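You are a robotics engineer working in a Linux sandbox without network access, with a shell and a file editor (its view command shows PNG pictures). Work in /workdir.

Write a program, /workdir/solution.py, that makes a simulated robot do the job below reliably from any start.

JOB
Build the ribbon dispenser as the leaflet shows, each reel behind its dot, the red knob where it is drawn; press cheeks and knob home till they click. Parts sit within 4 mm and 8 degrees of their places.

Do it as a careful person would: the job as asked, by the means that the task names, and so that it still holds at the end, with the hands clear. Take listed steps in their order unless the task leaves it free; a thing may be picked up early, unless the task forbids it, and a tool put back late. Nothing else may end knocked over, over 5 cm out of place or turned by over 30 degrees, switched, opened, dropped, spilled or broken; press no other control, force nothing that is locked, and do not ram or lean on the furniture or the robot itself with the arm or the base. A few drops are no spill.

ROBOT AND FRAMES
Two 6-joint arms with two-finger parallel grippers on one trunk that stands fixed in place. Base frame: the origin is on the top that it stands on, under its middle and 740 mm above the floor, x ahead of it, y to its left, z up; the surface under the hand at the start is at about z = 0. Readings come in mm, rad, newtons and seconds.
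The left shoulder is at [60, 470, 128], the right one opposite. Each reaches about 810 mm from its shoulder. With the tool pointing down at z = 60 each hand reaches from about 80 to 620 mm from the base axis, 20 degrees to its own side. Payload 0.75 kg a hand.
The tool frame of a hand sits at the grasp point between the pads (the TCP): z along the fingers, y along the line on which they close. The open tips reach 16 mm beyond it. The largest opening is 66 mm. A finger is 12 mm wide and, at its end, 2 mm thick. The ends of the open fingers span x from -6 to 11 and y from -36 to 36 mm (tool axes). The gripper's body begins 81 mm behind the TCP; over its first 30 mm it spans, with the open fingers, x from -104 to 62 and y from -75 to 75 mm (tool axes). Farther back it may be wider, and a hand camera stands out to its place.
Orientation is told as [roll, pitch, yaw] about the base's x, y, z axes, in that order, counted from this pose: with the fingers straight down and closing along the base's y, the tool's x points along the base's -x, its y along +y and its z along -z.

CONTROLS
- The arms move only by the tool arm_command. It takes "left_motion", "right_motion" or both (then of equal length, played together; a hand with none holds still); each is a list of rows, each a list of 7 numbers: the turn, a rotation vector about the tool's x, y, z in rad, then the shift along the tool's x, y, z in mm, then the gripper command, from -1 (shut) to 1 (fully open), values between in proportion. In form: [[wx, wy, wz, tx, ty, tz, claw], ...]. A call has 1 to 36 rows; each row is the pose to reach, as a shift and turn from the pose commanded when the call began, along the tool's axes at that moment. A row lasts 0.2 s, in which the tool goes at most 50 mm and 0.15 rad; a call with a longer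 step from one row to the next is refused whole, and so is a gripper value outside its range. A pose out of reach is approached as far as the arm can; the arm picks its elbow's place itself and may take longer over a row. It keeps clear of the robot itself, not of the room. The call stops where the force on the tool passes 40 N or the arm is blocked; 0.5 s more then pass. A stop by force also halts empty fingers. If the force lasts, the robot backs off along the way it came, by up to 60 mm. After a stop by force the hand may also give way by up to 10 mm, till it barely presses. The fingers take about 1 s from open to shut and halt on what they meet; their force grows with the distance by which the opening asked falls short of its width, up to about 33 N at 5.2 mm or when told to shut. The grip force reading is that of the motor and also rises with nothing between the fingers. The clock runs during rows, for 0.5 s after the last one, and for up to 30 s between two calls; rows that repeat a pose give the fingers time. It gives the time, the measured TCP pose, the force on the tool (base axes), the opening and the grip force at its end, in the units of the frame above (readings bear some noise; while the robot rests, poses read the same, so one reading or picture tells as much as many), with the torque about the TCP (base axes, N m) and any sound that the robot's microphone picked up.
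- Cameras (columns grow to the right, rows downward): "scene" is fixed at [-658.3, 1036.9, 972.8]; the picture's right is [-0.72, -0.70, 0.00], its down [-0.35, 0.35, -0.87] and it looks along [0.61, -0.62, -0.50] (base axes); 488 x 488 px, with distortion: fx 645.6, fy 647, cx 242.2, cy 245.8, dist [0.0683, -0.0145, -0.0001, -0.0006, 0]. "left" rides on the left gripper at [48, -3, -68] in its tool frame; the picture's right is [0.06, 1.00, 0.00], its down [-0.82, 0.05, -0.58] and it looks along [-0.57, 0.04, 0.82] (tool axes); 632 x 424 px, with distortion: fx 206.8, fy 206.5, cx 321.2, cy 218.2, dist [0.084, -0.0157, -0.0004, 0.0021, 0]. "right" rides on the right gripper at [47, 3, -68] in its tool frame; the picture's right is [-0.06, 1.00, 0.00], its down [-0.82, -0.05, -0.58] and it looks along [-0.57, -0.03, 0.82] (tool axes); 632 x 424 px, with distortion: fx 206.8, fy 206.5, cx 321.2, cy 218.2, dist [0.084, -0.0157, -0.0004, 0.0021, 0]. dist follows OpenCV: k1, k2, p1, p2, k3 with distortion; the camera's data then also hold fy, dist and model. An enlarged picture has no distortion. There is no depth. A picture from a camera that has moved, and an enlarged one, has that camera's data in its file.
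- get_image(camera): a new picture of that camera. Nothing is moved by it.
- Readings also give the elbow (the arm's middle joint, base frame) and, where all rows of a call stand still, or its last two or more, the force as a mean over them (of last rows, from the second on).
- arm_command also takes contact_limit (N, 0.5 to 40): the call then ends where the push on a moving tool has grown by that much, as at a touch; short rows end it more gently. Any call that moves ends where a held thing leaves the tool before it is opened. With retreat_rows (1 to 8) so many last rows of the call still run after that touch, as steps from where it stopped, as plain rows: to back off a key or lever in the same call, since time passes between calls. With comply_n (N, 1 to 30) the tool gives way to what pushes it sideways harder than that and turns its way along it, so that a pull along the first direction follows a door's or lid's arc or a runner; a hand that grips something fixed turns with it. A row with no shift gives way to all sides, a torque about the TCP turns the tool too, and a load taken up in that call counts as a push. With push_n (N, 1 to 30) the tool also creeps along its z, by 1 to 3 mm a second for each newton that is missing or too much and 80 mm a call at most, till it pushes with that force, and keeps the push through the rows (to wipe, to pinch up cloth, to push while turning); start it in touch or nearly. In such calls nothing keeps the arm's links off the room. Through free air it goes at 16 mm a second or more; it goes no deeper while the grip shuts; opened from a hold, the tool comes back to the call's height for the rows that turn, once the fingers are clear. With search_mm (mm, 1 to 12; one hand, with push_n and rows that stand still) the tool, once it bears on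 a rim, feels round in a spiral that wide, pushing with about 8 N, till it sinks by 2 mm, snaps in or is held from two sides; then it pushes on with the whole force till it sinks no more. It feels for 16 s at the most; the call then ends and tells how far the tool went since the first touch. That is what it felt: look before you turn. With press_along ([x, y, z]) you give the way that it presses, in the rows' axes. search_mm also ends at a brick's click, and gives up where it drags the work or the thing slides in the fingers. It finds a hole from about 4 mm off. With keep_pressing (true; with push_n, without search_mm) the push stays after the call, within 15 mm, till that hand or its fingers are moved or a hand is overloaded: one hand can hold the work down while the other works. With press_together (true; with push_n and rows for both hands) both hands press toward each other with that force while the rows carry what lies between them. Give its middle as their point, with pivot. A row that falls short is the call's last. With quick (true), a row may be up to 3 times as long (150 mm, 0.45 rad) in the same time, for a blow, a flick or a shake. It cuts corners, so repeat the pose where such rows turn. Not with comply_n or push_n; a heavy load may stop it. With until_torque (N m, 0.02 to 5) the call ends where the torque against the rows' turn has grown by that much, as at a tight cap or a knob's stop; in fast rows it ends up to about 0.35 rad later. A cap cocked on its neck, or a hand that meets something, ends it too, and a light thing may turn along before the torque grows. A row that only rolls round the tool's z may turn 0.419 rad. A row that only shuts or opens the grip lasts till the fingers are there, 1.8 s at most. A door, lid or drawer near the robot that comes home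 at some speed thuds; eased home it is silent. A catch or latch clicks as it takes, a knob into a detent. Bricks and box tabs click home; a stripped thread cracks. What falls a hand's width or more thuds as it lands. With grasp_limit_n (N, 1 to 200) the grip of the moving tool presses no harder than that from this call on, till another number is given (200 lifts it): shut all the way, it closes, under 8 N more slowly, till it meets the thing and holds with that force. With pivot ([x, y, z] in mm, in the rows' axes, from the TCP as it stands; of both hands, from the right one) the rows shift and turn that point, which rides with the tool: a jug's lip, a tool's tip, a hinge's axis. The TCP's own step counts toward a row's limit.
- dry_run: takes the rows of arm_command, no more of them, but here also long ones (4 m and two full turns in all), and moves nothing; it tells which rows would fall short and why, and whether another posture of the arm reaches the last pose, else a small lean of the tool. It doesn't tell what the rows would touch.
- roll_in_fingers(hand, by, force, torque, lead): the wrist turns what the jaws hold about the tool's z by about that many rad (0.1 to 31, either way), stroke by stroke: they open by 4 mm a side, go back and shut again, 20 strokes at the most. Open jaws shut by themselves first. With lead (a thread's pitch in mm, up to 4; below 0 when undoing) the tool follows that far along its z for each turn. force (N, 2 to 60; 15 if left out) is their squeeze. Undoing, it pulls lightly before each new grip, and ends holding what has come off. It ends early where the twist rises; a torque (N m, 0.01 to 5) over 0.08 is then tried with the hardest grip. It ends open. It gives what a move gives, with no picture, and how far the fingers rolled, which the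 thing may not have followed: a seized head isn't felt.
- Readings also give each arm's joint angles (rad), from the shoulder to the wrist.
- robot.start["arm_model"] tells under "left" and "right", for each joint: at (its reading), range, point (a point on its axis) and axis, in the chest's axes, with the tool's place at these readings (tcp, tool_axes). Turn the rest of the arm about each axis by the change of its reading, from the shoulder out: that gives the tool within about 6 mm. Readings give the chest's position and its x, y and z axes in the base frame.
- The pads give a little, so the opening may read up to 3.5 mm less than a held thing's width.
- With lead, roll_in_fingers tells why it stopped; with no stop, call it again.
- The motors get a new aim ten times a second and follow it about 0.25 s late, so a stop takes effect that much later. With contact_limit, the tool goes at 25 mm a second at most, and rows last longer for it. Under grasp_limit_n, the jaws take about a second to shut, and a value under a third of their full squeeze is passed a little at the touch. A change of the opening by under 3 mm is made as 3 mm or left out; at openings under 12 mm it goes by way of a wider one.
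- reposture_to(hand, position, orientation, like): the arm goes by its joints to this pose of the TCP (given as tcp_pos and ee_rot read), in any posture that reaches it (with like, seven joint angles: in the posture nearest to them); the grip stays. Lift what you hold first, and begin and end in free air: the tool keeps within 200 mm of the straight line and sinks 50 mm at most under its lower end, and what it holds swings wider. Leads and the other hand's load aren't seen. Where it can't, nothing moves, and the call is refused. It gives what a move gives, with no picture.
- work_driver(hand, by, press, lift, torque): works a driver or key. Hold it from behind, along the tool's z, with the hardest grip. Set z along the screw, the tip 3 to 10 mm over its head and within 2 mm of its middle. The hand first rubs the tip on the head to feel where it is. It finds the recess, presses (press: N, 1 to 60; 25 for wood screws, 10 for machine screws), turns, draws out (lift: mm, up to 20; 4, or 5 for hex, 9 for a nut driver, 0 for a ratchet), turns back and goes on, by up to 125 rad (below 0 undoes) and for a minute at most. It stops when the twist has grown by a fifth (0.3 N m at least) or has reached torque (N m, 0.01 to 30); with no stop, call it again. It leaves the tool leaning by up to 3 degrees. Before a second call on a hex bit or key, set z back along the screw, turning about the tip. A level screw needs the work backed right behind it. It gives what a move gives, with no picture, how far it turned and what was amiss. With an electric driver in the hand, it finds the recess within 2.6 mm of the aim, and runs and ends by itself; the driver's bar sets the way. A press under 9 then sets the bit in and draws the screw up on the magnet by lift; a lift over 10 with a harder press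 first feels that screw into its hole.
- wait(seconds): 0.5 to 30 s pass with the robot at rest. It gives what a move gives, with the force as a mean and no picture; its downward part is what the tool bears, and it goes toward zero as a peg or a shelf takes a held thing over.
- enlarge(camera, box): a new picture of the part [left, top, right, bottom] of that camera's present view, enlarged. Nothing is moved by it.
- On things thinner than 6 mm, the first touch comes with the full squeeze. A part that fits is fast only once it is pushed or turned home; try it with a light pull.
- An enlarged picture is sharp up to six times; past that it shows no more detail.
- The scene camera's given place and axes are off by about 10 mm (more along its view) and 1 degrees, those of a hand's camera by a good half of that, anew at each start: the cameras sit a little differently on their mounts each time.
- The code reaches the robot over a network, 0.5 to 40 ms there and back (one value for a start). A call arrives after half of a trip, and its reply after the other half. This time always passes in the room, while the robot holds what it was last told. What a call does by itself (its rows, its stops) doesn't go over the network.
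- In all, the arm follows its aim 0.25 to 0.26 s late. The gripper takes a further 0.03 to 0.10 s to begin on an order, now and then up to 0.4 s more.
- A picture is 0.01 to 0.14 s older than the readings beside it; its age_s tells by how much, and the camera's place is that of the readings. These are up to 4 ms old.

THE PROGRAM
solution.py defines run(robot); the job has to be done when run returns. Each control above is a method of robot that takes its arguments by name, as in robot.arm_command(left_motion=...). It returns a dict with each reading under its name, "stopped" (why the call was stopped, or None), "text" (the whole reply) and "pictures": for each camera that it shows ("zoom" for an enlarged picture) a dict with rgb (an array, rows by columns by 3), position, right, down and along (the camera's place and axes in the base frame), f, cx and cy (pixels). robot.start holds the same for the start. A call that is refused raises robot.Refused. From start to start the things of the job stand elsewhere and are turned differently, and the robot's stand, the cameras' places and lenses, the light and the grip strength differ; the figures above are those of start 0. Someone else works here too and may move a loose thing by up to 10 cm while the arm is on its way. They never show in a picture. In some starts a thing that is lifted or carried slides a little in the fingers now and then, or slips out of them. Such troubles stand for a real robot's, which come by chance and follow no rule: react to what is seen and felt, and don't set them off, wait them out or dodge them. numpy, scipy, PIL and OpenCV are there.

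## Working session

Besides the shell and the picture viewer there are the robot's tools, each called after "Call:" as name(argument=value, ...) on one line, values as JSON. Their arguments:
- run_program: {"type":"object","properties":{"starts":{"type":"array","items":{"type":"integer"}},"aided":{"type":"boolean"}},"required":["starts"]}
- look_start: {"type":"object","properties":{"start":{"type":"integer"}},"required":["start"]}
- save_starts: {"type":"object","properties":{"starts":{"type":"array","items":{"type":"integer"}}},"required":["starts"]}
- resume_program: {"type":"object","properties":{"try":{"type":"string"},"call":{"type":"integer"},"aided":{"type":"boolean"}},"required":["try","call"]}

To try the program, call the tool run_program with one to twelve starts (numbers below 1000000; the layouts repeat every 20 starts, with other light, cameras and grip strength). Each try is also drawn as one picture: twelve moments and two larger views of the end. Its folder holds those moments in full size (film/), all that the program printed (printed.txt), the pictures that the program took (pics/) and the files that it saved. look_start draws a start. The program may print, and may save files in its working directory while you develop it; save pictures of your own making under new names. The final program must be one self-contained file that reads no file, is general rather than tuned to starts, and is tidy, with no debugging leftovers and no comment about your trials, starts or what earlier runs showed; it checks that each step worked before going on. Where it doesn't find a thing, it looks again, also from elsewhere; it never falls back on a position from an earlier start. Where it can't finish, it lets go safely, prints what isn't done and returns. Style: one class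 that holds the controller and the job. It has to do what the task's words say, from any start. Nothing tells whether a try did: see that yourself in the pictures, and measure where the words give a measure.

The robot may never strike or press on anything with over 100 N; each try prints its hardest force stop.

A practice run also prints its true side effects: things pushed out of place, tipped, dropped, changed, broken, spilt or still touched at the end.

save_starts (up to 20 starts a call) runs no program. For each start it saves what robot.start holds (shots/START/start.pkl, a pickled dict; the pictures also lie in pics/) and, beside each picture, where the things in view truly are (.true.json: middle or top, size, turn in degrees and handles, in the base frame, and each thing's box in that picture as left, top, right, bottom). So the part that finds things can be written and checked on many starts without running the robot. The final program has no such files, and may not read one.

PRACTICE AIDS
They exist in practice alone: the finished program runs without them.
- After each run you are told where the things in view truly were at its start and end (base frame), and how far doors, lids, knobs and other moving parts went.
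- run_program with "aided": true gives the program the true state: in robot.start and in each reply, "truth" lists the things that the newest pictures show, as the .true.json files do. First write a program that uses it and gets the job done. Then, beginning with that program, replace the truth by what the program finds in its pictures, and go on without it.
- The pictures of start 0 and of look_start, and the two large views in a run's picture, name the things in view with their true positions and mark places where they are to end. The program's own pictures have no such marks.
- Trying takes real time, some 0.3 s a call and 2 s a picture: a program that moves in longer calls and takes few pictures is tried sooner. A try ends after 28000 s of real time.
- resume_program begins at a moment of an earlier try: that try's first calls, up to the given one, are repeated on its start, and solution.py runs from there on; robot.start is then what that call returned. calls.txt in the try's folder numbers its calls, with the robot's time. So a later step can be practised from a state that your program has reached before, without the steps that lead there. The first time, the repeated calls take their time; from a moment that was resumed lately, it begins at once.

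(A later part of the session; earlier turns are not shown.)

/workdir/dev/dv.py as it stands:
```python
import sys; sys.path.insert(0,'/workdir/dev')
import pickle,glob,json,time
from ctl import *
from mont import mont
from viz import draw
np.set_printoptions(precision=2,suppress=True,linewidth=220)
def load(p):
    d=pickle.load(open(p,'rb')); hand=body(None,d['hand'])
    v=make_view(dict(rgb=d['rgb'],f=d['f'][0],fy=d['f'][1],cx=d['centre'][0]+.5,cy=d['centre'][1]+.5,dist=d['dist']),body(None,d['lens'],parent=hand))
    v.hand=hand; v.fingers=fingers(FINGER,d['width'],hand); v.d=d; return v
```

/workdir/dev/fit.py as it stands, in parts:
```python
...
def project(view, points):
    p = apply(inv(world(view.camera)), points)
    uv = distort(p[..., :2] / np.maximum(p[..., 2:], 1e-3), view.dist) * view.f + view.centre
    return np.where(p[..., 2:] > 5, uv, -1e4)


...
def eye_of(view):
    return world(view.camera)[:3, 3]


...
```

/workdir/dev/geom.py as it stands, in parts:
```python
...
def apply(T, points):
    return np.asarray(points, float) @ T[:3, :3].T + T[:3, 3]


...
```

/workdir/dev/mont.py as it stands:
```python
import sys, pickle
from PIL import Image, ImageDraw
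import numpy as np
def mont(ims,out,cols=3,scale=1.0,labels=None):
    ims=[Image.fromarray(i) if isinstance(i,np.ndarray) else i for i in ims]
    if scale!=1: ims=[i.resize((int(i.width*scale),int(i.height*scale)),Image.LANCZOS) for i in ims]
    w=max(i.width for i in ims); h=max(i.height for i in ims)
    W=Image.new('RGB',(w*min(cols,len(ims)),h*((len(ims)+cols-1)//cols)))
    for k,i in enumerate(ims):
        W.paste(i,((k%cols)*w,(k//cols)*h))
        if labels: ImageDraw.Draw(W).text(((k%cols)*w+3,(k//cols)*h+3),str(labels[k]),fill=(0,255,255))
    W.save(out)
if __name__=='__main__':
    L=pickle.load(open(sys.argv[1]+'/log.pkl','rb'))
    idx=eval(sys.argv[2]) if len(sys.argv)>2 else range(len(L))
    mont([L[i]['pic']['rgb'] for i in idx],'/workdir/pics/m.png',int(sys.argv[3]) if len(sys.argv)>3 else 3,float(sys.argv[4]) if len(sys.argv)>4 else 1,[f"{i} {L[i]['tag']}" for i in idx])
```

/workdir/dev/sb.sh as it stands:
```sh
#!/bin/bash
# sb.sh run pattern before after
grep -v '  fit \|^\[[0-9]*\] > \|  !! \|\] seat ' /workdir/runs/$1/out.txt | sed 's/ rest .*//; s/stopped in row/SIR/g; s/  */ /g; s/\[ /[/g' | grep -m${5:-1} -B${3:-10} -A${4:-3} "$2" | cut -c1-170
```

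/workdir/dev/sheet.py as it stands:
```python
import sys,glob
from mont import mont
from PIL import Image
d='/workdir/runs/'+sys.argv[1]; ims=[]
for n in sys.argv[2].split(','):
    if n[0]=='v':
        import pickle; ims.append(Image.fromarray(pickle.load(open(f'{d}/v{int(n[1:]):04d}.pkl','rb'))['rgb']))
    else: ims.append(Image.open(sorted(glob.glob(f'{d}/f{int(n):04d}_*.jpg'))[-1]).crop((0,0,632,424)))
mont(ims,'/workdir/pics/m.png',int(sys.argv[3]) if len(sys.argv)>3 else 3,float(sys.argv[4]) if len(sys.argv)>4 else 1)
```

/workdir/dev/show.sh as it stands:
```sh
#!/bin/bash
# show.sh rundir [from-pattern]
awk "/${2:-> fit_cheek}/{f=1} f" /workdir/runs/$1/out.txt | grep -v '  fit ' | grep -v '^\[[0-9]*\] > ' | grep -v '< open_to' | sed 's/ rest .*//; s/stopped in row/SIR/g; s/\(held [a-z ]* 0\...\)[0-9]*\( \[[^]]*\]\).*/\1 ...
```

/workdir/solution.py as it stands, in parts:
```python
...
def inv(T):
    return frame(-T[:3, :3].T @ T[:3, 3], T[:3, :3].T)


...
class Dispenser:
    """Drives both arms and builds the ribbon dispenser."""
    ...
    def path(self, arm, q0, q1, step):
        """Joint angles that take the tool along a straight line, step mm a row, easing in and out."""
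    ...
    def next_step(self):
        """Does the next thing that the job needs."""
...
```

```bash
cd /workdir/dev && ./show.sh 029_start63 '> fit_rod' 170 | grep -v 'held rod\|seat .* reel\|seat .* cheek' | head -110
```

```text
[318] spot rod 0.26 (381.7,69.2,27.6) z[0. 1. 0.] yaw 89.5
[319] spot rod 0.26 (374.1,66.2,17.6) z[ 0.01 1. -0.03] yaw -90.1
[320] spot rod 0.82 (383.7,298.9,23.6) z[ 0.01 -1. -0.03] yaw 89.5
[320] plan rod True 1.46 left 22 (383.7,308.9,33.4) z[ 0. -0.31 -0.95] yaw 90.3 (245.6,121.8,57.6) z[-0. -0.34 -0.94] yaw 88.6
[323] resight 0.83 [-1.14 0.01 -0.5 -1.31 -3.5 2.42]
[323] < resight left rod (382.4,295.4,26.0) z[-0. -1. -0.01] yaw -91.9
[327] < settle left 0.20 [-0.01 0.03 0.11 0.07 0.14 0. ]
[328] resight 0.85 [-0.97 0. -0.01 -0.02 0.29 0.92]
[328] < resight left rod (382.4,295.7,27.0) z[-0. -1. 0.01] yaw 94.3
[331] < settle left 0.95 [-0.09 -0.12 0.15 0.35 0.79 -0.31]
[336] < sight_base left True (240.2,2.9,-0.2) z[0. 0. 1.] yaw -91.4
[342] < sight_base left True (240.8,2.7,-0.3) z[-0. 0. 1.] yaw -91.4
[344] < settle left 0.71 [-0.07 -0.09 -0.1 0.67 -0.13 0.12]
[346] rod 236 [-0.28 0.05 -0.23 -0.08 -1. 0.1 ] [-0.9 0.9 -0.2]
[349] rod 228 [-0.16 0.05 -0.19 -0.18 -0.27 0.79] [-0.2 -0.4 -0.4]
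[352] rod 220 [ 0.6 0.51 0.09 -4.75 1.52 0.01] [-0.2 4.6 1.4]
[355] rod 204 [-0.02 -0.13 0.07 0.45 -2.23 -1.73] [ 0.4 0.6 -2.3]
[358] rod 188 [-0. -0.34 -0. 0.73 -1.54 -0.34] [-0.6 1.1 -0.1]
[361] rod 172 [-0.32 0.23 0.03 0.75 -1.86 -0.01] [-1.1 1.1 -0.7]
[364] rod 156 [-0.32 0.31 -0.25 0.52 -0.85 -0.9 ] [-1.7 1.5 -0.8]
[367] rod 140 [-0.09 0.09 -0.27 -0.88 -0.44 -0.63] [-1.6 1.8 0.4]
[370] rod 124 [-0.2 -0.15 -0.16 0.38 -1.19 -0.11] [-1.9 1.6 0.1]
[373] rod 108 [ 0.14 -0.05 0.11 0.92 -1.3 -0.63] [-1.7 0.4 -1.8]
[376] rod 92 [ 0.03 0.07 0.04 -0.78 -0.95 -0.95] [-2.3 1.1 -0.2]
[379] rod 76 [-0.13 0.15 -0.11 -0.43 -0.78 -0.7 ] [-2. 0.6 -0.3]
[382] rod 60 [-0.24 -0.09 0.04 -0.32 -1.08 -0.49] [-1.9 1.1 0. ]
[385] rod 44 [ 0.04 -0.07 -0.15 -0.42 -0.82 -0.28] [-1.8 1. -1. ]
[388] rod 36 [-0.07 0.18 0.15 -0.39 -1.02 -0.21] [-2.8 2.5 -0.9]
[391] rod 28 [-0.07 0.2 0.27 0.46 -1.16 -0.43] [-2.6 1.4 -0.8]
[394] rod 20 [-0.57 0.86 0.08 -4.33 -0.94 -1.69] [-5. 7.4 2.4]
[397] rod 12 [-0.47 0.98 0.14 -7.09 3.38 -2.01] [-4.8 10.9 3.3]
[399] JAM [-0. -0. -0.73 5.15 1.94 0. ]
[403] < settle left 1.23 [ 0.13 0.27 0.02 -0.7 0.9 0.35]
[404] rod 27 [-0.22 -0.33 -0.07 -3.31 -0.78 -0.34] [-4.4 2.9 1.3]
[407] rod 19 [-0.05 -0. 0.16 -4.77 3.04 -0.64] [-3.9 6.1 2.6]
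[410] rod 11 [-0.18 0.54 0.57 -9.79 4.25 -1.32] [-4.9 13.3 6.1]
[412] JAM [-0. 0. -0.27 2.74 0.91 0. ]
[416] < settle left 1.25 [ 0.01 -0.21 -0.02 1.15 -0.34 0.28]
[417] rod 27 [ 0.09 0.98 -0.04 -1.5 0.62 0.76] [-1.3 1.6 0. ]
[420] rod 19 [-0.25 1.48 0.2 -5.49 0. -0.17] [-2.7 6.8 0.9]
[423] rod 11 [-0.18 1.68 0.44 -8.93 2.78 -1.13] [-3. 12.4 3.6]
[425] JAM [-0. 0. -0.01 3.8 1.4 0. ]
[428] < settle left 1.15 [-0.35 -0.22 -0.25 -0.1 -1.01 0.17]
[429] rod 28 [-0.05 -0.13 0.84 -0.87 -0.26 0.28] [-0.9 0.7 0.3]
[432] rod 20 [-0.06 0.79 0.87 -4.63 0.67 -0.89] [-0.4 5.8 0.4]
[435] rod 12 [ -0.24 1.25 1.13 -10.52 4.04 -1.43] [-3. 13.8 4.2]
[438] rod 0 [-0.19 1.21 1.7 -7.67 6.25 -2.78] [-0.9 11. 1.2]
[443] < sight_base left True (247.7,-24.6,0.1) z[-0. 0. 1.] yaw -94.4
[444] seat rod 0.24 0.27 [-0. 0.57 -1.45 -2.66 1.99 -1.8 ]
[444] !! fit_rod rod the rod is not seen on its seat
[444] SETBACK the rod is not seen on its seat
[448] < sight_base right True (248.0,-25.3,-0.6) z[ 0. -0. 1.] yaw -94.4
[452] < sight_base left True (247.7,-24.4,0.5) z[-0.01 -0. 1. ] yaw -94.3
[453] seat rod 0.26 0.88 [ 0. -0.36 0.07 -0. 0.54 0.67]
[453] STATE ['knob']
[456] spot knob 0.92 (464.1,208.2,7.3) z[-0.02 -0.01 1. ] yaw -0.0
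[456] plan knob False 4.47 left 24 (464.6,213.1,26.7) z[-0.03 -0.25 -0.97] yaw -100.2 (325.3,-36.1,19.3) z[-0.17 -0.2 -0.97] yaw -130.0
[458] resight 0.94 [-0.18 -0.03 -0.01 -1.37 -0.86 1.38]
[458] < resight left knob (462.7,207.3,8.7) z[-0.02 -0. 1. ] yaw 80.0
[462] < settle left 2.55 [-0.08 -0.44 -0.07 1.07 -1.79 1.38]
[463] resight 0.92 [ 0.02 0.19 0. -0.24 -0.04 0.1 ]
[463] < resight left knob (462.5,207.3,8.8) z[-0.01 -0. 1. ] yaw 80.0
[465] < settle left 0.32 [-0.15 0.16 0.09 0.17 0.06 0.09]
[468] held knob 0.93 [-0.17 -0.25 -0.05 -1.12 0.01 -0.44]
[470] held knob 0.91 [-0.12 -0.05 -0.03 0.09 0.05 -0.15]
[474] < settle left 1.68 [-0.16 -0.01 0.11 -0.69 -1.33 -0.72]
[477] plan knob True 1.24 right 24 (325.8,-46.5,17.5) z[-0.29 0.5 -0.82] yaw 120.0 (242.8,-150.2,55.4) z[-0.03 0.83 -0.56] yaw -107.7
[480] resight 0.88 [ 0.33 0.09 -0. -1.25 0.55 0.23]
[480] < resight right knob (320.7,-39.4,0.2) z[ 0. -0.01 1. ] yaw -60.0
[483] < settle right 1.37 [-0.03 0.14 0.15 -1.13 -0.29 -0.7 ]
[484] resight 0.93 [ 0.17 0.04 -0. -0.02 -0.06 0.36]
[484] < resight right knob (320.7,-39.5,0.6) z[ 0. -0.01 1. ] yaw -60.0
[487] < settle right 0.91 [ 0.01 -0.01 -0.25 0.71 0.15 -0.5 ]
[490] held knob 0.92 [-0.11 -0.86 -0.08 -0.4 0.06 -0.65]
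[493] < sight_base right True (247.6,-24.1,-0.1) z[ 0. -0. 1.] yaw -94.4
[494] held knob 0.51 [-0.06 -0.32 -0.05 -0.09 0.02 0.04]
[496] < sight_base left True (247.6,-25.0,0.1) z[0. 0. 1.] yaw -94.4
[497] seat rod 0.31 0.31 [-0.01 -0.82 -0.05 -1.87 0.19 -3.52]
[497] !! fit_knob knob the rod is not seen on its seat
[497] SETBACK the rod is not seen on its seat
[504] < sight_base right True (247.8,-24.5,-0.5) z[-0. -0. 1.] yaw -94.3
[507] < sight_base left True (247.6,-24.4,0.6) z[-0. -0. 1.] yaw -94.3
[508] seat rod 0.88 0.88 [ 0. -0.33 0.15 -0.37 0.49 0.45]
[508] STATE ['knob']
[511] < sight_base right True (247.9,-24.1,-0.3) z[0. 0. 1.] yaw -94.4
[512] held knob 0.5 [-0.07 -0.26 -0.05 0.16 0.01 0.07]
[514] < sight_base left True (247.4,-24.4,-0.3) z[0. 0. 1.] yaw -94.3
[515] seat rod 0.3 0.3 [-0.01 -0.76 -0.37 -1.52 0.26 -3.57]
[515] !! fit_knob knob the rod is not seen on its seat
[515] SETBACK the rod is not seen on its seat
[522] < sight_base right True (247.8,-24.3,-0.5) z[-0. -0. 1.] yaw -94.3
[525] held knob 0.93 [-0.12 -0.05 -0.09 0.38 -0.02 0.06]
[527] < settle right 1.40 [-0.09 -0.05 -0.11 -0.77 0.62 -0.98]
[533] < sight_base left True (247.8,-24.1,0.7) z[-0. -0. 1.] yaw -94.3
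[534] seat rod 0.88 0.88 [ 0. -0.36 0.12 -0.4 0.5 0.41]
[534] STATE ['knob']
[534] plan knob True 1.24 right 24 (324.6,-47.1,20.5) z[-0.2 0.54 -0.82] yaw 110.0 (242.9,-149.9,55.7) z[-0.04 0.83 -0.56] yaw -108.0
[537] resight 0.89 [ 0.22 -0.15 0. -1.54 0.95 -2.09]
[537] < resight right knob (320.5,-39.0,0.9) z[-0. -0. 1.] yaw -70.0
[539] < settle right 1.49 [-0.21 0.35 -0.04 -0.99 -1.02 -0.13]
[540] resight 0.93 [ 0.18 0.09 0. -0.8 -0.18 -0.33]
[540] < resight right knob (319.7,-39.2,0.6) z[-0. -0.01 1. ] yaw -70.0
[544] < settle right 2.50 [ 0.1 0.13 -0.79 2.33 0.3 0.11]
[547] held knob 0.9 [-0.12 0.2 -0.08 -1.96 0.04 -1.75]
[550] < sight_base right True (248.0,-24.3,-0.1) z[0. 0. 1.] yaw -94.4
[551] held knob 0.45 [-0.17 -1.15 -0.12 -0.26 0.08 -0.23]
[553] < sight_base left True (247.7,-24.7,-0.3) z[0. 0. 1.] yaw -94.3
[554] seat rod 0.3 0.3 [-0.01 -1.13 -0.3 -1.54 0.04 -3.41]
[554] !! fit_knob knob the rod is not seen on its seat
[554] SETBACK the rod is not seen on its seat
```

```bash
cd /workdir/dev && ls ../runs/029_start63/ | grep '^v0\(39\|40\|41\|42\|43\|44\)' | tr '\n' ' '; python3 sheet.py 029_start63 v392,v395,v398,v411,v424,v436,v439,v444,v453 3 0.7
```

```text
v0390.pkl v0392.pkl v0393.pkl v0395.pkl v0396.pkl v0398.pkl v0399.pkl v0405.pkl v0406.pkl v0408.pkl v0409.pkl v0411.pkl v0412.pkl v0418.pkl v0419.pkl v0421.pkl v0422.pkl v0424.pkl v0425.pkl v0430.pkl v0431.pkl v0433.pkl v0434.pkl v0436.pkl v0437.pkl v0439.pkl v0440.pkl v0443.pkl v0444.pkl v0448.pkl 
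```

View /workdir/pics/m.png

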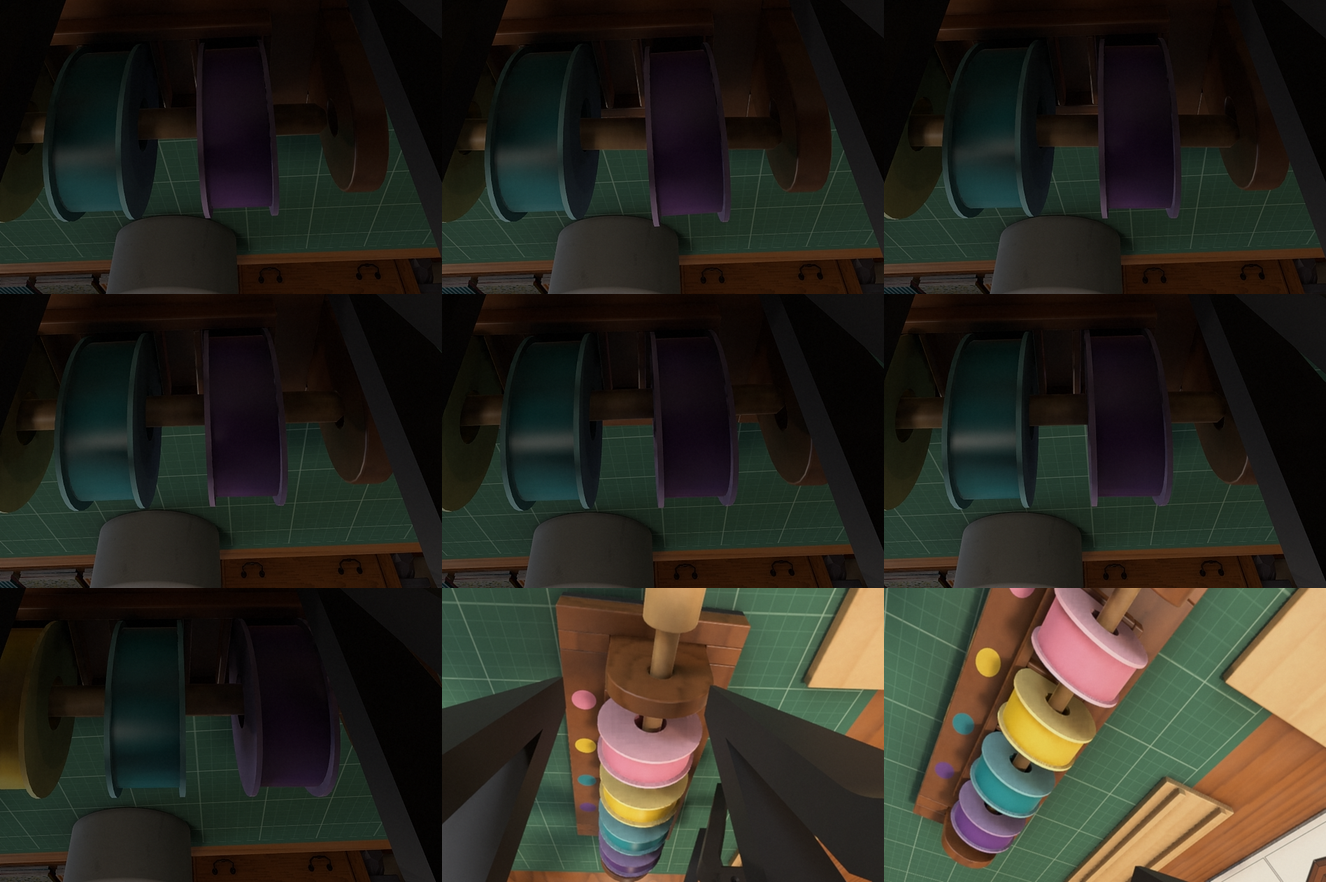

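```bash
cd /workdir/dev && ./sb.sh 029_start67 'pop' 32 12 | grep -v 'held rod'; echo ------; ./sb.sh 029_start64 'pop' 22 14| grep -v 'held rod'; grep -l 'pop' ../runs/0*/out.txt
```

```text
[429] < open_to left (66.0,) -> 65.5 grip 0.1
[430] < open_to right (53.5,) -> 53.4 grip 0.1
[432] < open_to right (66.0,) -> 65.5 grip 0.0
[433] < sight_base right True (243.9,-99.6,-0.4) z[0.01 0. 1. ] yaw -89.0
[436] < sight_base left True (244.7,-99.6,0.3) z[0. -0. 1.] yaw -89.0
[437] STATE ['knob']
[441] spot knob 0.94 (319.2,40.0,4.8) z[-0.01 -0.03 1. ] yaw -11.1
[441] plan knob True 1.49 right 24 (324.8,34.5,22.3) z[-0.42 0.4 -0.81] yaw 139.9 (250.5,-225.3,55.4) z[-0.02 0.82 -0.57] yaw -89.3
[444] resight 0.94 [-0.75 0.62 0.03 0.8 1.68 -3.92]
[444] < resight right knob (320.0,41.6,0.9) z[0. -0.01 1. ] yaw -41.1
[448] < settle right 1.37 [-0.24 0.14 0.24 -0.87 -0.97 0.18]
[449] resight 0.93 [-0.03 0.21 0.01 -0.27 0.08 -0.19]
[449] < resight right knob (319.8,41.7,0.7) z[0.01 -0.01 1. ] yaw -41.1
[453] < settle right 3.48 [0.08 0.21 -0.1 -0.74 -0.01 -3.39]
[454] < open_to right (0,) -> 22.8 grip 31.1
[456] held knob 0.91 [-0.05 -1.51 -0.04 -0.64 -0.13 -0.76]
[459] < sight_base right True (244.4,-98.9,-0.3) z[0. -0. 1.] yaw -89.1
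[460] held knob 0.87 [-0.11 -0.86 -0.08 -0.1 0.09 -0.22]
[462] < sight_base left True (244.7,-99.9,-0.1) z[0. 0. 1.] yaw -89.0
[465] held knob 0.82 [-0.03 -0.2 -0.03 -0.1 -0.01 -0.02]
[466] < sight_base right True (244.5,-99.4,0.1) z[0. -0. 1.] yaw -89.2
[469] < settle right 0.79 [-0.15 -0.2 -0.26 0.68 0.12 -0.11]
[471] < settle left 0.76 [0.11 -0.02 0.42 0.27 0.49 -0.22]
[475] knob 2 [0.37 0.08 0.48 7.5 -0.18 1.06] [-0.8 0. -0.5] [-0.25 0.28 -0.04 -1.95 -1.09 -0.36] [-0.7 3.7 0. ]
[476] knob 6 [0.31 -0. 0.21 3.65 -0.2 1.3 ] [-1. -4.9 -0.3] [-0.24 0.18 -0.27 -1.87 -1.01 -0.28] [-1.1 9. -0.7]
[477] knob 10 [0.25 -0.01 0.18 3.46 0.02 1.39] [-0.6 -9. -0.2] [-0.25 0.34 -0.09 -1.85 -0.78 -0.26] [-1.4 11.7 -1.7]
[478] knob 14 [0.06 0.08 -0.04 3.05 0.41 0.62] [0.9 -14.8 0.5] [-0.19 0.34 -0.01 -1.93 -0.38 -0.14] [-0.1 16. -0.1]
[479] knob 18 [-0.02 0.18 0.11 2.14 -0.21 0.92] [-0.2 -13.4 -0.5] [-0.3 0.34 0.01 -1.85 -0.27 -0.07] [-1. 20.5 -0.2]
[480] knob 22 [0.02 0.36 0.24 1.11 -0.73 1.64] [0.9 -15.4 -4. ] [-0.07 0.11 0.02 -1.3 0.07 0.27] [-1.1 20.2 -0.1]
[481] knob 26 [0.02 0.36 0.24 1.01 -0.72 1.73] [0.2 -22. 0.3] [-0.29 0.08 0.34 -1.32 -0.04 0.25] [-0.3 25.3 0.1]
[482] knob 30 [0.02 0.36 0.36 0.91 -0.74 1.73] [0.4 -26. 0.6] [-0.23 -0.03 0.35 -1.31 -0.06 0.26] [-1.8 29. -0.1]
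[483] knob 34 [-0.04 0.35 0.33 0.91 -0.74 1.73] [0.3 -25.6 -2.3] [-0.28 -0.03 0.39 -1.21 -0.06 0.25] [-2. 31.6 0.8]
[484] >> arm_command {} None heard: pop, snap, pop
[484] knob 38 [-0.16 0.68 0.65 -0.83 -1.81 2.76] [0.5 -26.8 -2.3] [0.08 -0.83 0.4 1.77 0.09 1.2 ] [-1.8 34. 0.4]
[486] >> arm_command {} None heard: snap
[487] < open_to right (40,) -> 40.4 grip 0.1
[493] < sight_base left True (244.3,-101.4,0.3) z[0. -0. 1.] yaw -89.3
[497] < sight_base right True (244.1,-101.7,0.5) z[-0. 0. 1.] yaw -89.3
[501] < sight_base left True (244.3,-101.8,-0.0) z[-0. 0. 1.] yaw -89.4
[503] < open_to left (66.0,) -> 66.0 grip 0.1
[504] < open_to right (66.0,) -> 66.0 grip 0.1
------
[431] < resight right knob (321.2,40.4,1.0) z[-0. -0.01 1. ] yaw -70.0
[433] < settle right 1.21 [0.13 0.13 0.29 -1.01 -0.43 0.34]
[434] resight 0.95 [0.13 0.07 0. -0.11 -0.08 0.06]
[434] < resight right knob (321.1,40.4,1.1) z[0. -0.01 1. ] yaw -70.0
[438] < settle right 2.92 [0.44 -0.23 0.12 0.05 2.74 0.87]
[439] < open_to right (0,) -> 22.8 grip 33.4
[441] held knob 0.92 [-0.14 -0.66 -0.1 -0.55 -0.01 -0.58]
[445] < sight_base right True (240.5,-30.8,0.3) z[0. 0. 1.] yaw -89.3
[446] held knob 0.85 [-0.09 -0.95 -0.06 -0.27 0.04 -0.06]
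[448] < sight_base left True (240.5,-31.2,-0.0) z[0. 0. 1.] yaw -89.4
[451] held knob 0.82 [-0.09 -0.39 -0.07 -0.04 0.04 -0.17]
[452] < sight_base right True (240.6,-30.7,0.1) z[0. -0. 1.] yaw -89.3
[457] < settle right 0.53 [-0.11 0.18 -0.15 0.42 0.17 -0.06]
[462] < settle left 0.55 [0.06 -0.13 0. -0.13 0.4 -0.32]
[466] knob 2 [-0.23 -0.4 -0.12 7.27 -1.34 -1.21] [0.8 0. -1.7] [-0.32 -0.04 0.25 -0.91 -1.19 0.02] [-0.7 2.9 -0.5]
[467] knob 6 [0.05 0.06 -0.25 3.92 -0.83 0.91] [-1. -4.1 -1.3] [-0.21 -0.04 0.17 -0.8 -0.99 0.03] [-0.4 5.9 -0.2]
[468] knob 10 [-0.09 0.11 -0.18 3.82 -0.97 0.93] [-0.5 -8.2 -1.1] [-0.11 -0.05 0.32 -0.8 -0.9 0.03] [-0.5 9. 0. ]
[469] knob 14 [-0.02 0.06 -0.16 3.53 -0.76 0.91] [-0.7 -14.6 0.8] [0.01 -0.11 -0.15 -0.71 -0.8 0.03] [-0.1 14.3 0.6]
[470] knob 18 [-0.09 0.4 -0.06 2.9 -1. 0.93] [-1.2 -15.1 0.5] [-0.1 -0.1 -0.08 -0.7 -0.69 -0.07] [-1.6 16.7 2.2]
[471] knob 22 [-0.09 0.4 -0.06 2.7 -0.89 1.02] [-0.5 -15.2 -2.2] [-0.11 -0.11 0.1 -0.6 -0.69 -0.07] [-2.1 22.1 0.9]
[472] knob 26 [-0.26 0.57 0.05 1.08 -1.92 1.66] [0.4 -15.4 -3.5] [0.04 -0.57 0.38 0.78 -0.09 0.36] [-1.2 21.1 0.4]
[473] knob 30 [-0.4 0.8 0.18 -0.65 -2.95 2.61] [0.5 -19. -2.5] [0.13 -0.97 0.65 2.37 0.5 1. ] [-1.6 25.5 -0.3]
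[474] >> arm_command {} None heard: snap, pop
[474] knob 34 [-0.64 0.56 0.26 -0.32 -3.3 2.22] [0.7 -22.3 -2.9] [0.33 -1.44 0.22 4.54 -0.13 1.73] [-0.4 25. -1.2]
[476] >> arm_command {} None heard: snap
[477] < open_to right (40,) -> 40.2 grip 0.0
[483] < sight_base left True (240.4,-34.0,-0.2) z[0. -0. 1.] yaw -90.3
[485] < open_to left (66.0,) -> 65.5 grip 0.0
[486] < open_to right (66.0,) -> 66.1 grip 0.1
../runs/029_start64/out.txt
../runs/029_start67/out.txt
```

```bash
cd /workdir/runs && for d in 02[1-9]_start*; do if grep -q '\] rod ' $d/out.txt 2>/dev/null; then echo "$d jams $(grep -c JAM $d/out.txt) $(grep '\] rod \(28\|20\|12\|0\) ' $d/out.txt | head -4 | sed 's/\[[0-9]*\] rod //; s/\[ */[/g' | tr -d '[]' | awk '{printf "| %s: x%.1f y%.1f z%.1f F%.0f ", $1,$5,$6,$7,$9}')"; fi; done
```

```text
021_start13 jams 0 | 0: x-1.0 y-0.2 z-0.5 F2 
023_start40 jams 0 | 28: x-0.7 y0.7 z-1.0 F1 | 20: x0.5 y-1.2 z-1.1 F1 | 12: x-0.1 y-0.5 z-0.2 F1 | 0: x-0.7 y0.1 z-0.6 F-0 
023_start41 jams 0 | 28: x-0.8 y-0.1 z-1.0 F1 | 20: x-1.6 y0.5 z-1.0 F1 | 12: x-0.4 y0.5 z-0.9 F1 | 0: x-1.4 y0.3 z-0.8 F3 
023_start42 jams 0 | 28: x1.4 y-0.1 z0.2 F2 | 20: x0.4 y-1.1 z-0.3 F-1 | 12: x-1.4 y-0.3 z-0.8 F1 | 0: x-2.5 y-0.2 z-0.9 F7 
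023_start44 jams 0 | 28: x0.1 y-0.4 z-0.3 F2 | 20: x-0.3 y-0.3 z-0.6 F1 | 12: x-1.0 y-0.6 z-0.8 F1 | 0: x-1.2 y-0.4 z-0.3 F2 
023_start45 jams 0 | 28: x-0.2 y-0.3 z-0.7 F0 | 20: x-0.7 y-0.5 z-0.8 F1 | 12: x0.4 y-0.0 z0.1 F2 | 0: x-0.3 y1.1 z0.5 F5 
023_start46 jams 0 | 28: x-0.3 y-1.1 z-0.5 F1 | 20: x-0.8 y0.7 z-1.3 F2 | 12: x0.1 y0.8 z-0.2 F1 | 0: x-2.2 y-0.3 z-0.0 F3 
023_start47 jams 0 | 28: x0.3 y-0.1 z-0.0 F1 | 20: x-1.4 y0.0 z-1.4 F1 | 12: x0.7 y0.8 z-0.1 F0 | 0: x-0.6 y0.3 z0.2 F4 
023_start48 jams 1 | 28: x1.5 y-0.4 z0.3 F0 | 20: x-5.1 y-0.2 z-1.6 F6 | 12: x-7.6 y2.8 z-2.2 F13 | 0: x-1.6 y0.5 z-0.7 F6 
023_start49 jams 0 | 0: x-2.3 y-0.0 z-0.9 F6 
024_start50 jams 0 | 28: x0.4 y0.1 z-0.2 F-2 | 20: x-0.0 y0.2 z-1.2 F0 | 12: x0.0 y0.6 z-0.3 F1 | 0: x-0.5 y-0.3 z-0.7 F2 
024_start51 jams 0 | 0: x-0.7 y0.3 z-0.5 F2 
024_start52 jams 0 | 28: x-0.7 y-1.3 z-0.5 F1 | 20: x-0.7 y-0.8 z-1.1 F2 | 12: x0.2 y-0.7 z-0.9 F2 | 0: x-0.5 y-0.8 z-0.1 F0 
024_start53 jams 0 | 28: x-0.7 y0.3 z0.1 F0 | 20: x-0.9 y0.3 z-1.2 F1 | 12: x-0.7 y-0.2 z-1.2 F1 | 0: x-0.4 y-0.0 z0.7 F-0 
024_start54 jams 0 | 28: x-0.5 y-0.3 z-0.6 F0 | 20: x-0.8 y0.3 z-0.4 F1 | 12: x1.3 y-0.7 z-0.5 F0 | 0: x-0.8 y0.1 z0.3 F1 
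024_start55 jams 0 | 28: x-0.3 y-0.2 z-0.7 F2 | 20: x-0.6 y-0.4 z-0.9 F0 | 12: x1.1 y0.2 z-0.8 F0 | 0: x0.3 y0.1 z0.3 F3 
024_start56 jams 0 | 28: x0.3 y-0.8 z-0.8 F1 | 20: x-0.6 y-1.0 z-1.0 F3 | 12: x0.3 y-0.9 z-0.3 F1 | 0: x-0.7 y-1.1 z-0.8 F2 
024_start57 jams 0 | 28: x-0.0 y0.5 z-1.2 F0 | 20: x-0.8 y0.3 z-0.8 F2 | 12: x0.2 y-0.4 z-0.0 F-1 | 0: x0.6 y-1.1 z0.3 F2 
024_start58 jams 0 | 28: x-1.0 y-0.6 z-0.6 F1 | 20: x-3.5 y-0.2 z-0.9 F6 | 12: x1.4 y-0.3 z-1.4 F1 | 0: x-1.9 y-0.8 z0.6 F7 
024_start59 jams 0 | 28: x0.6 y-0.1 z-0.7 F0 | 20: x-1.1 y0.0 z-0.6 F1 | 12: x-0.2 y0.2 z-0.4 F0 | 0: x-0.9 y-0.1 z-0.6 F5 
029_start60 jams 0 | 28: x0.3 y0.2 z0.0 F1 | 20: x-0.9 y0.4 z-0.5 F2 | 12: x0.0 y0.3 z-0.7 F0 | 0: x-1.1 y0.1 z-0.3 F1 
029_start61 jams 0 | 28: x-0.4 y0.2 z-0.3 F0 | 20: x-0.1 y0.5 z-1.1 F1 | 12: x0.4 y0.5 z0.3 F0 | 0: x0.4 y0.4 z-0.6 F-0 
029_start62 jams 0 | 0: x2.5 y0.4 z-0.2 F-1 
029_start63 jams 3 | 28: x0.5 y-1.2 z-0.4 F1 | 20: x-4.3 y-0.9 z-1.7 F7 | 12: x-7.1 y3.4 z-2.0 F11 | 28: x-0.9 y-0.3 z0.3 F1 
029_start64 jams 0 | 28: x-0.9 y-0.3 z-1.7 F2 | 20: x-0.2 y-0.5 z-1.1 F2 | 12: x-0.4 y-0.2 z-0.0 F2 | 0: x-0.8 y-0.4 z-0.7 F1 
029_start65 jams 0 | 28: x-0.6 y-0.2 z-0.4 F1 | 20: x-1.0 y-0.2 z-0.4 F2 | 12: x0.4 y-0.4 z-0.1 F1 | 0: x-3.2 y0.2 z-0.2 F8 
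029_start67 jams 0 | 28: x-0.1 y-0.0 z-0.1 F0 | 20: x0.9 y0.7 z-1.0 F0 | 12: x-1.2 y0.6 z-0.4 F0 | 0: x-1.7 y0.9 z-0.3 F1 
029_start68 jams 0 | 28: x-0.8 y-0.2 z-0.1 F1 | 20: x-0.9 y0.3 z-0.6 F1 | 12: x0.2 y-0.6 z-0.4 F0 | 0: x-2.5 y-0.5 z-0.8 F4 
029_start69 jams 0 | 28: x0.4 y0.0 z0.1 F1 | 20: x-0.6 y0.5 z-1.1 F1 | 12: x-0.3 y0.1 z-1.2 F0 | 0: x1.1 y0.7 z0.0 F1 
```

```bash
cd /workdir/runs && grep -n "12 \* EZ\|return \[grip(1" ../dev/bak3/grips.py; grep -n -A2 'return \[grip(1' ../dev/bak3/solution_024.py; for d in 02[3-9]_start*; do if grep -q '\] knob [0-9]' $d/out.txt 2>/dev/null; then echo "$d $(grep 'plan knob True' $d/out.txt | tail -1 | sed 's/.*(\(.*\)) z\[\(.*\)\] yaw \(.*\)/\2/') | $(grep '\] knob [0-9]' $d/out.txt | tr -d '[]' | awk '{printf "%s:%.1f/%.1f(%.0f) ", $3,$7-$13,$9,-$11}')"; fi; done
```

```text
30:    return [grip(12 * EZ, EY, slant(-EZ, EX, p), 24, 0, 5) for p in (-90, -65, -45, -35, -15, 0, 15, 35, 45, 65, 90)]
832:    return [grip(12 * EZ, EY, slant(-EZ, EX, p), 24, 0, 5)
833-            for p in (-135, -125, -90, -65, -45, -35, -15, 0, 15, 35, 45, 65, 90, 125, 135)]
834-
023_start41 -0.13  0.81 -0.57 | 4:3.1/1.2(3) 8:2.9/1.4(9) 12:2.7/1.6(11) 16:2.2/1.7(14) 
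023_start42 -0.    0.42 -0.91 | 4:10.8/-6.1(13) 4:12.3/-5.1(14) 4:11.3/-4.0(11) 4:9.8/-1.0(11) 8:3.3/1.1(7) 12:2.9/1.0(9) 16:2.4/1.5(13) 20:1.8/1.6(16) 
023_start44 -0.    0.82 -0.57 | 4:3.9/1.1(6) 8:3.6/1.2(8) 12:3.6/0.8(12) 16:2.7/1.5(12) 
023_start45 -0.16  0.42 -0.89 | 4:3.3/1.5(3) 8:1.8/2.0(6) 12:1.4/2.0(10) 16:1.1/2.0(14) 20:0.2/2.1(16) 
023_start46 -0.01  0.82 -0.57 | 4:3.0/0.2(3) 8:2.9/0.4(7) 12:2.7/0.4(10) 16:2.6/0.5(13) 20:1.9/1.6(13) 
023_start48  0.01  0.71 -0.71 | 4:4.4/-0.5(2) 8:3.7/0.3(4) 12:2.9/0.7(9) 16:2.0/1.4(13) 20:2.0/1.4(13) 24:1.8/1.1(17) 
023_start49 -0.05  0.82 -0.58 | 4:4.5/2.1(-0) 8:3.7/1.2(8) 12:3.6/1.3(13) 16:2.9/2.0(12) 
024_start50  0.02  0.82 -0.58 | 2:8.0/0.5(2) 6:4.6/0.6(2) 10:3.6/0.7(10) 14:3.2/0.2(13) 18:2.4/0.4(16) 
024_start51  0.01  0.82 -0.57 | 2:8.0/0.1(1) 6:5.4/-0.2(4) 10:3.7/0.0(9) 14:3.6/0.1(11) 18:3.2/0.1(17) 22:2.9/0.0(19) 
024_start52  0.01  0.82 -0.57 | 2:6.0/1.0(1) 6:3.9/0.5(7) 10:3.8/0.5(12) 14:3.8/0.6(16) 18:2.7/0.7(17) 
024_start53 -0.1   0.82 -0.56 | 2:8.4/-0.1(1) 6:5.0/0.8(2) 10:4.3/1.1(8) 14:4.1/1.1(9) 18:3.8/1.2(13) 22:3.5/1.3(15) 26:2.8/1.6(16) 30:2.5/1.3(21) 
024_start54  0.01  0.82 -0.57 | 2:7.1/0.9(1) 6:4.7/0.7(6) 10:4.4/0.3(12) 14:4.3/-0.3(14) 18:3.2/0.5(16) 
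024_start55 -0.    0.82 -0.57 | 2:7.5/0.3(1) 6:5.2/0.3(3) 10:3.9/0.4(10) 14:3.7/0.5(15) 18:3.7/0.4(17) 22:2.9/0.1(18) 
024_start56  0.01  0.82 -0.57 | 2:7.5/-0.6(-0) 6:4.0/0.5(5) 10:3.8/0.7(9) 14:3.8/0.7(11) 18:3.4/0.9(14) 22:3.2/0.5(18) 
024_start57  0.01  0.82 -0.57 | 2:7.0/0.6(3) 6:4.0/0.4(6) 10:3.7/0.5(11) 14:3.7/0.5(15) 18:3.4/0.4(15) 
024_start58 -0.03  0.82 -0.58 | 2:8.8/-0.9(-0) 6:4.6/0.7(2) 10:3.4/0.9(8) 14:3.2/1.0(11) 18:2.5/1.1(10) 22:1.8/1.2(15) 26:1.5/1.0(17) 
024_start59 -0.    0.71 -0.71 | 2:9.6/-0.5(1) 6:6.9/-0.3(4) 10:3.8/-0.4(6) 14:3.6/-0.5(13) 18:3.1/-0.8(14) 
029_start60 -0.17  0.01 -0.98 | 2:7.1/0.7(2) 6:2.7/0.7(4) 10:2.4/0.7(10) 14:2.1/0.7(13) 18:1.2/0.5(16) 
029_start61  0.02  0.82 -0.57 | 2:8.3/0.7(2) 6:5.2/0.9(3) 10:4.2/1.1(10) 14:4.0/1.0(14) 18:3.6/0.8(17) 
029_start62 -0.05  0.82 -0.57 | 2:8.4/-0.8(1) 6:4.9/1.2(3) 10:4.1/0.8(9) 14:4.0/0.9(12) 18:4.0/1.2(14) 22:3.4/0.8(19) 
029_start64 -0.01  0.82 -0.58 | 2:7.6/-1.2(-0) 6:4.1/0.9(4) 10:3.9/0.9(8) 14:3.5/0.9(15) 18:3.0/0.9(15) 22:2.8/1.0(15) 26:1.0/1.7(15) 30:-0.8/2.6(19) 34:-0.7/2.2(22) 
029_start65 -0.15  0.43 -0.89 | 2:7.7/1.4(1) 6:2.8/1.6(5) 10:2.6/1.6(10) 14:2.4/1.5(12) 18:2.0/1.6(16) 22:1.5/1.7(15) 26:-0.7/2.5(16) 30:-2.5/3.0(21) 
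029_start67 -0.02  0.82 -0.57 | 2:7.8/1.1(-0) 6:3.9/1.3(5) 10:3.7/1.4(9) 14:3.2/0.6(15) 18:2.4/0.9(13) 22:1.2/1.6(15) 26:1.3/1.7(22) 30:1.1/1.7(26) 34:1.2/1.7(26) 38:-0.9/2.8(27) 
029_start68 -0.03  0.71 -0.71 | 2:7.2/0.6(1) 6:3.8/0.5(3) 10:3.4/0.4(11) 14:3.3/0.5(13) 18:3.0/0.6(17) 22:2.9/0.1(18) 
029_start69 -0.01  0.82 -0.57 | 2:8.0/0.5(2) 6:4.5/0.3(6) 10:4.2/-0.4(15) 14:4.1/-0.4(14) 18:3.5/0.0(18) 
```

```bash
cd /workdir/dev && grep -n "backing(" job_v1.py job_v2.py bak3/job.py e*.py | head; sed -n '/def fit_knob/,/def choose_station/p' bak3/job.py | head -70; python3 sheet.py 029_start67 v460,v465,v494,v498,v502 3 0.7; ls ../runs/029_start67/ | grep '^v04[6-9]\|^v05' | tr '\n' ' '
```

```text
job_v2.py:400:    def backing(self, side, x):
job_v2.py:409:        stay = self.backing(-1, -SLOT_X - 5 - HEAD_LENGTH)
bak3/job.py:473:    def backing(self, side, x):
bak3/job.py:481:        helper, stay = self.other(arm), self.backing(-1, -SLOT_X - 5 - HEAD_LENGTH)
    def fit_knob(self, part):
        arm, seat = self.fetch(part, 35 * EX + 15 * EZ)
        helper, stay = self.other(arm), self.backing(-1, -SLOT_X - 5 - HEAD_LENGTH)
        helper.opening = OPEN
        self.travel(helper, self.base @ shifted(stay, [-20, 0, 40]))
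        self.confirm(helper, self.rod)
        helper.opening = 0
        self.move(helper, self.base @ shifted(stay, -8 * EX))
        self.settle(helper, self.base @ shifted(stay, -8 * EX))
        self.move(helper, self.base @ stay, step=3)
        seat, clicks = shifted(seat, -0.8 * EZ), self.clicks
        self.bring(arm, shifted(seat, 19 * EX), 0.8)
        self.base_touched()
        self.move(arm, self.holding(arm, shifted(seat, 5 * EX)), step=3)
        way = self.base[:3, 0]
        for force in range(4, 46, 4):
            went = self.lean((arm, self.holding(arm, shifted(seat, 3 * EX)), -force * way), (helper, self.base @ stay, force * way))
            miss = twist_between(seat, self.held_at(arm))
            log('knob', force, tw(seat, self.held_at(arm)), arm.force, tw(stay, inv(self.base) @ self.hand(helper)), helper.force)
            if self.clicks > clicks or not went or np.linalg.norm(miss[3:]) > 10:
                break
        part.unclicked = self.clicks == clicks
        self.lean((arm, self.hand(arm), 0 * way), (helper, self.hand(helper), 0 * way))
        self.move(helper, shifted(self.hand(helper), -10 * way))
        if part.unclicked:
            self.move(arm, shifted(self.hand(arm), 30 * way), step=8)
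            raise Setback('the knob has not clicked')
        self.let_go(arm, 16)
        self.back_off(helper)
        part.placed = True
        self.inspect()

    # ------------------------------------------------------------ the whole job

    def choose_station(self):
v0460.pkl v0462.pkl v0463.pkl v0465.pkl v0466.pkl v0493.pkl v0494.pkl v0497.pkl v0498.pkl v0501.pkl v0502.pkl 
```

View /workdir/pics/m.png

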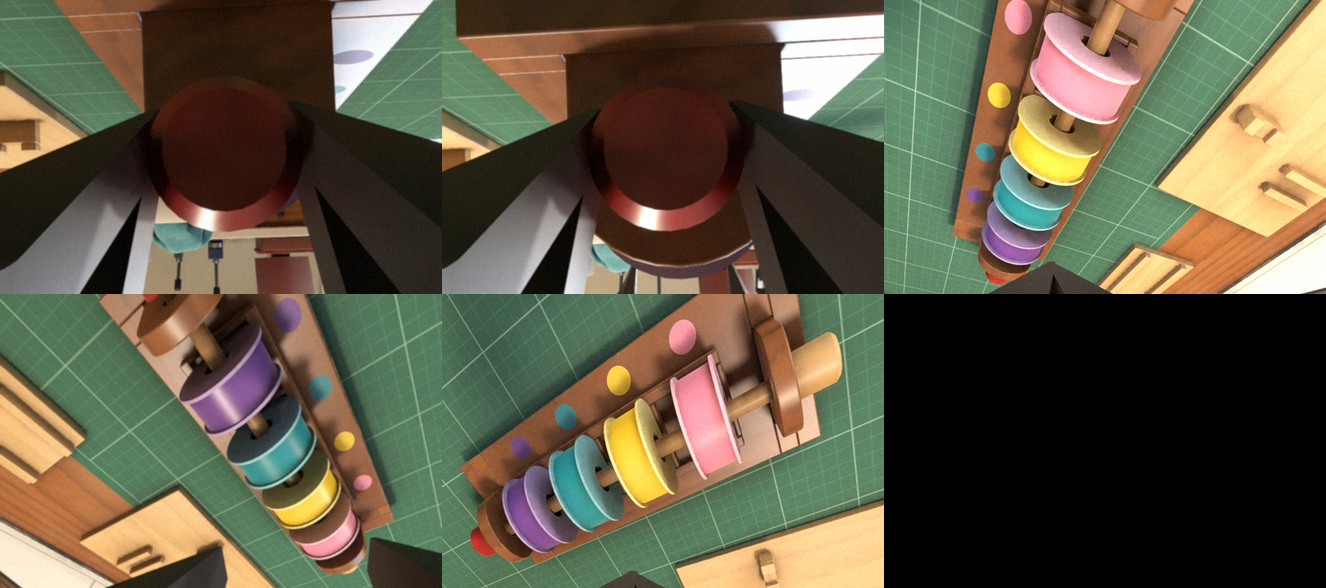

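```bash
cd /workdir/dev && cat > t36.py <<'E'
from dv import *
for n in (493,494,498,502):
    v=load(f'/workdir/runs/029_start67/v{n:04d}.pkl'); d=v.d
    P=apply(d['base'],[(x,y,40) for x in (-125,125) for y in (-25,30)])
    print(n,d['who'],v.f,v.centre,project(v,P).round().tolist(), np.linalg.norm(P-eye_of(v),axis=1))
E
python3 t36.py; grep -n "def make_view" -A22 fit.py geom.py | cut -c1-170; sed -n 494,495p ../runs/029_start67/calls.txt; ls ../runs/029_start67/pics | tail -8
```

```text
493 sight_base [494.2 494.2] [228.3 488.7] [[312.0, -239.0], [487.0, -116.0], [127.0, 392.0], [206.0, 412.0]] [217.57 229.2  338.55 346.14]
494 inspect [467.9 467.9] [222.4 462.7] [[298.0, -213.0], [463.0, -99.0], [125.0, 372.0], [200.0, 391.0]] [217.22 228.95 340.13 347.74]
498 inspect [460.5 460.5] [412.  455.4] [[537.0, 363.0], [463.0, 390.0], [265.0, -167.0], [143.0, -25.0]] [331.47 342.63 218.63 235.21]
502 inspect [495.9 495.9] [255.2 490.4] [[534.0, -14.0], [559.0, 163.0], [32.0, 306.0], [98.0, 384.0]] [244.43 255.91 318.6  327.49]
fit.py:114:def make_view(picture, camera):
fit.py-115-    rgb = np.ascontiguousarray(picture['rgb'])
fit.py-116-    lab = cv2.cvtColor(cv2.GaussianBlur(rgb.astype(np.float32) / 255, (0, 0), 0.8), cv2.COLOR_RGB2Lab)
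fit.py-117-    return Record(rgb=rgb, lab=lab, slopes={}, camera=camera, size=np.array(rgb.shape[1::-1]),
fit.py-118-                  f=np.array([picture['f'], picture.get('fy', picture['f'])]),
fit.py-119-                  centre=np.array([picture['cx'], picture['cy']]) - 0.5,
fit.py-120-                  dist=np.array(picture.get('dist', np.zeros(5)), float))
fit.py-121-
fit.py-122-
fit.py-123-def distort(xy, dist):
fit.py-124-    x, y = xy[..., 0], xy[..., 1]
fit.py-125-    r2 = np.minimum(x * x + y * y, 4.0)
fit.py-126-    k = 1 + r2 * (dist[0] + r2 * (dist[1] + r2 * dist[4]))
fit.py-127-    return np.stack([x * k + 2 * dist[2] * x * y + dist[3] * (r2 + 2 * x * x),
fit.py-128-                     y * k + 2 * dist[3] * x * y + dist[2] * (r2 + 2 * y * y)], -1)
fit.py-129-
fit.py-130-
fit.py-131-def project(view, points):
fit.py-132-    p = apply(inv(world(view.camera)), points)
fit.py-133-    uv = distort(p[..., :2] / np.maximum(p[..., 2:], 1e-3), view.dist) * view.f + view.centre
fit.py-134-    return np.where(p[..., 2:] > 5, uv, -1e4)
fit.py-135-
fit.py-136-
494 820.9 s enlarge
495 826.5 s arm_command
543_zoom.json
543_zoom.png
544_zoom.json
544_zoom.png
548_zoom.json
548_zoom.png
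549_zoom.json
549_zoom.png
```

```bash
cd /workdir/dev && cp ../solution.py /tmp/sol029.py && mkdir -p /tmp/w && cd /tmp/w && cat > t.py <<'E'
import sys; sys.path.insert(0,'/tmp')
import sol029 as S, numpy as np
class R:
    start=None
    class Refused(Exception): pass
    def arm_command(s,**k):
        for n,v in k.items():
            v=np.array(v); print(n,len(v)); 
            from scipy.spatial.transform import Rotation as Ro
            r=Ro.from_rotvec(np.vstack([[0,0,0],v[:,:3]])); 
            print(np.round((r[:-1].inv()*r[1:]).magnitude(),3)); print(np.round(np.linalg.norm(np.diff(np.vstack([[0,0,0],v[:,3:6]]),axis=0),axis=1),1)); print(np.round(v[:,:3],2).tolist())
        sys.exit()
import pickle
class U(S._U):
    def find_class(s,m,n):
        return getattr(S,n) if hasattr(S,n) and not m.startswith(('numpy','types')) else super().find_class(m,n)
j=S.Dispenser.__new__(S.Dispenser); j.__dict__.update(U(open('/workdir/runs/029_start66/state0195.pk','rb')).load()); j.robot=R()
print(j.cheeks[1].near, j.left.q)
j.next_step()
E
python3 t.py
```

```text
[-125.26  723.46   33.37] [ 1.25  0.25  1.38  0.05  1.08 -0.06]
left_motion 36
[0.04 0.03 0.03 0.03 0.03 0.04 0.03 0.03 0.04 0.04 0.04 0.04 0.04 0.04 0.05 0.05 0.05 0.05 0.06 0.06 0.06 0.06 0.06 0.06 0.06 0.06 0.06 0.06 0.06 0.18 0.17 0.2  0.25 0.31 0.1  0.02]
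[17.   8.6  9.2  9.8 10.4 11.  11.3 11.8 12.3 12.7 13.2 13.5 13.9 14.2 14.5 14.8 15.1 15.3 15.5 15.7 15.9 16.  16.2 16.3 16.4 16.4 16.5 16.5 16.5 44.5 29.  13.6  4.8 18.1 14.8 28.2]
[[-0.0, 0.03, -0.02], [-0.02, 0.03, -0.04], [-0.03, 0.03, -0.07], [-0.05, 0.03, -0.09], [-0.07, 0.03, -0.12], [-0.09, 0.04, -0.15], [-0.11, 0.04, -0.18], [-0.11, 0.04, -0.21], [-0.12, 0.05, -0.25], [-0.13, 0.06, -0.28], [-0.14, 0.07, -0.32], [-0.15, 0.08, -0.36], [-0.16, 0.09, -0.4], [-0.18, 0.1, -0.44], [-0.19, 0.12, -0.48], [-0.2, 0.14, -0.53], [-0.22, 0.15, -0.57], [-0.23, 0.17, -0.62], [-0.25, 0.2, -0.67], [-0.27, 0.22, -0.72], [-0.29, 0.24, -0.77], [-0.31, 0.27, -0.82], [-0.33, 0.3, -0.88], [-0.35, 0.32, -0.93], [-0.38, 0.35, -0.98], [-0.4, 0.38, -1.03], [-0.43, 0.4, -1.09], [-0.45, 0.43, -1.14], [-0.48, 0.45, -1.19], [-0.31, 0.39, -1.26], [-0.26, 0.21, -1.28], [-0.37, 0.03, -1.23], [-0.61, -0.04, -1.14], [-0.9, 0.08, -1.03], [-0.94, 0.16, -1.08], [-0.93, 0.16, -1.1]]
```

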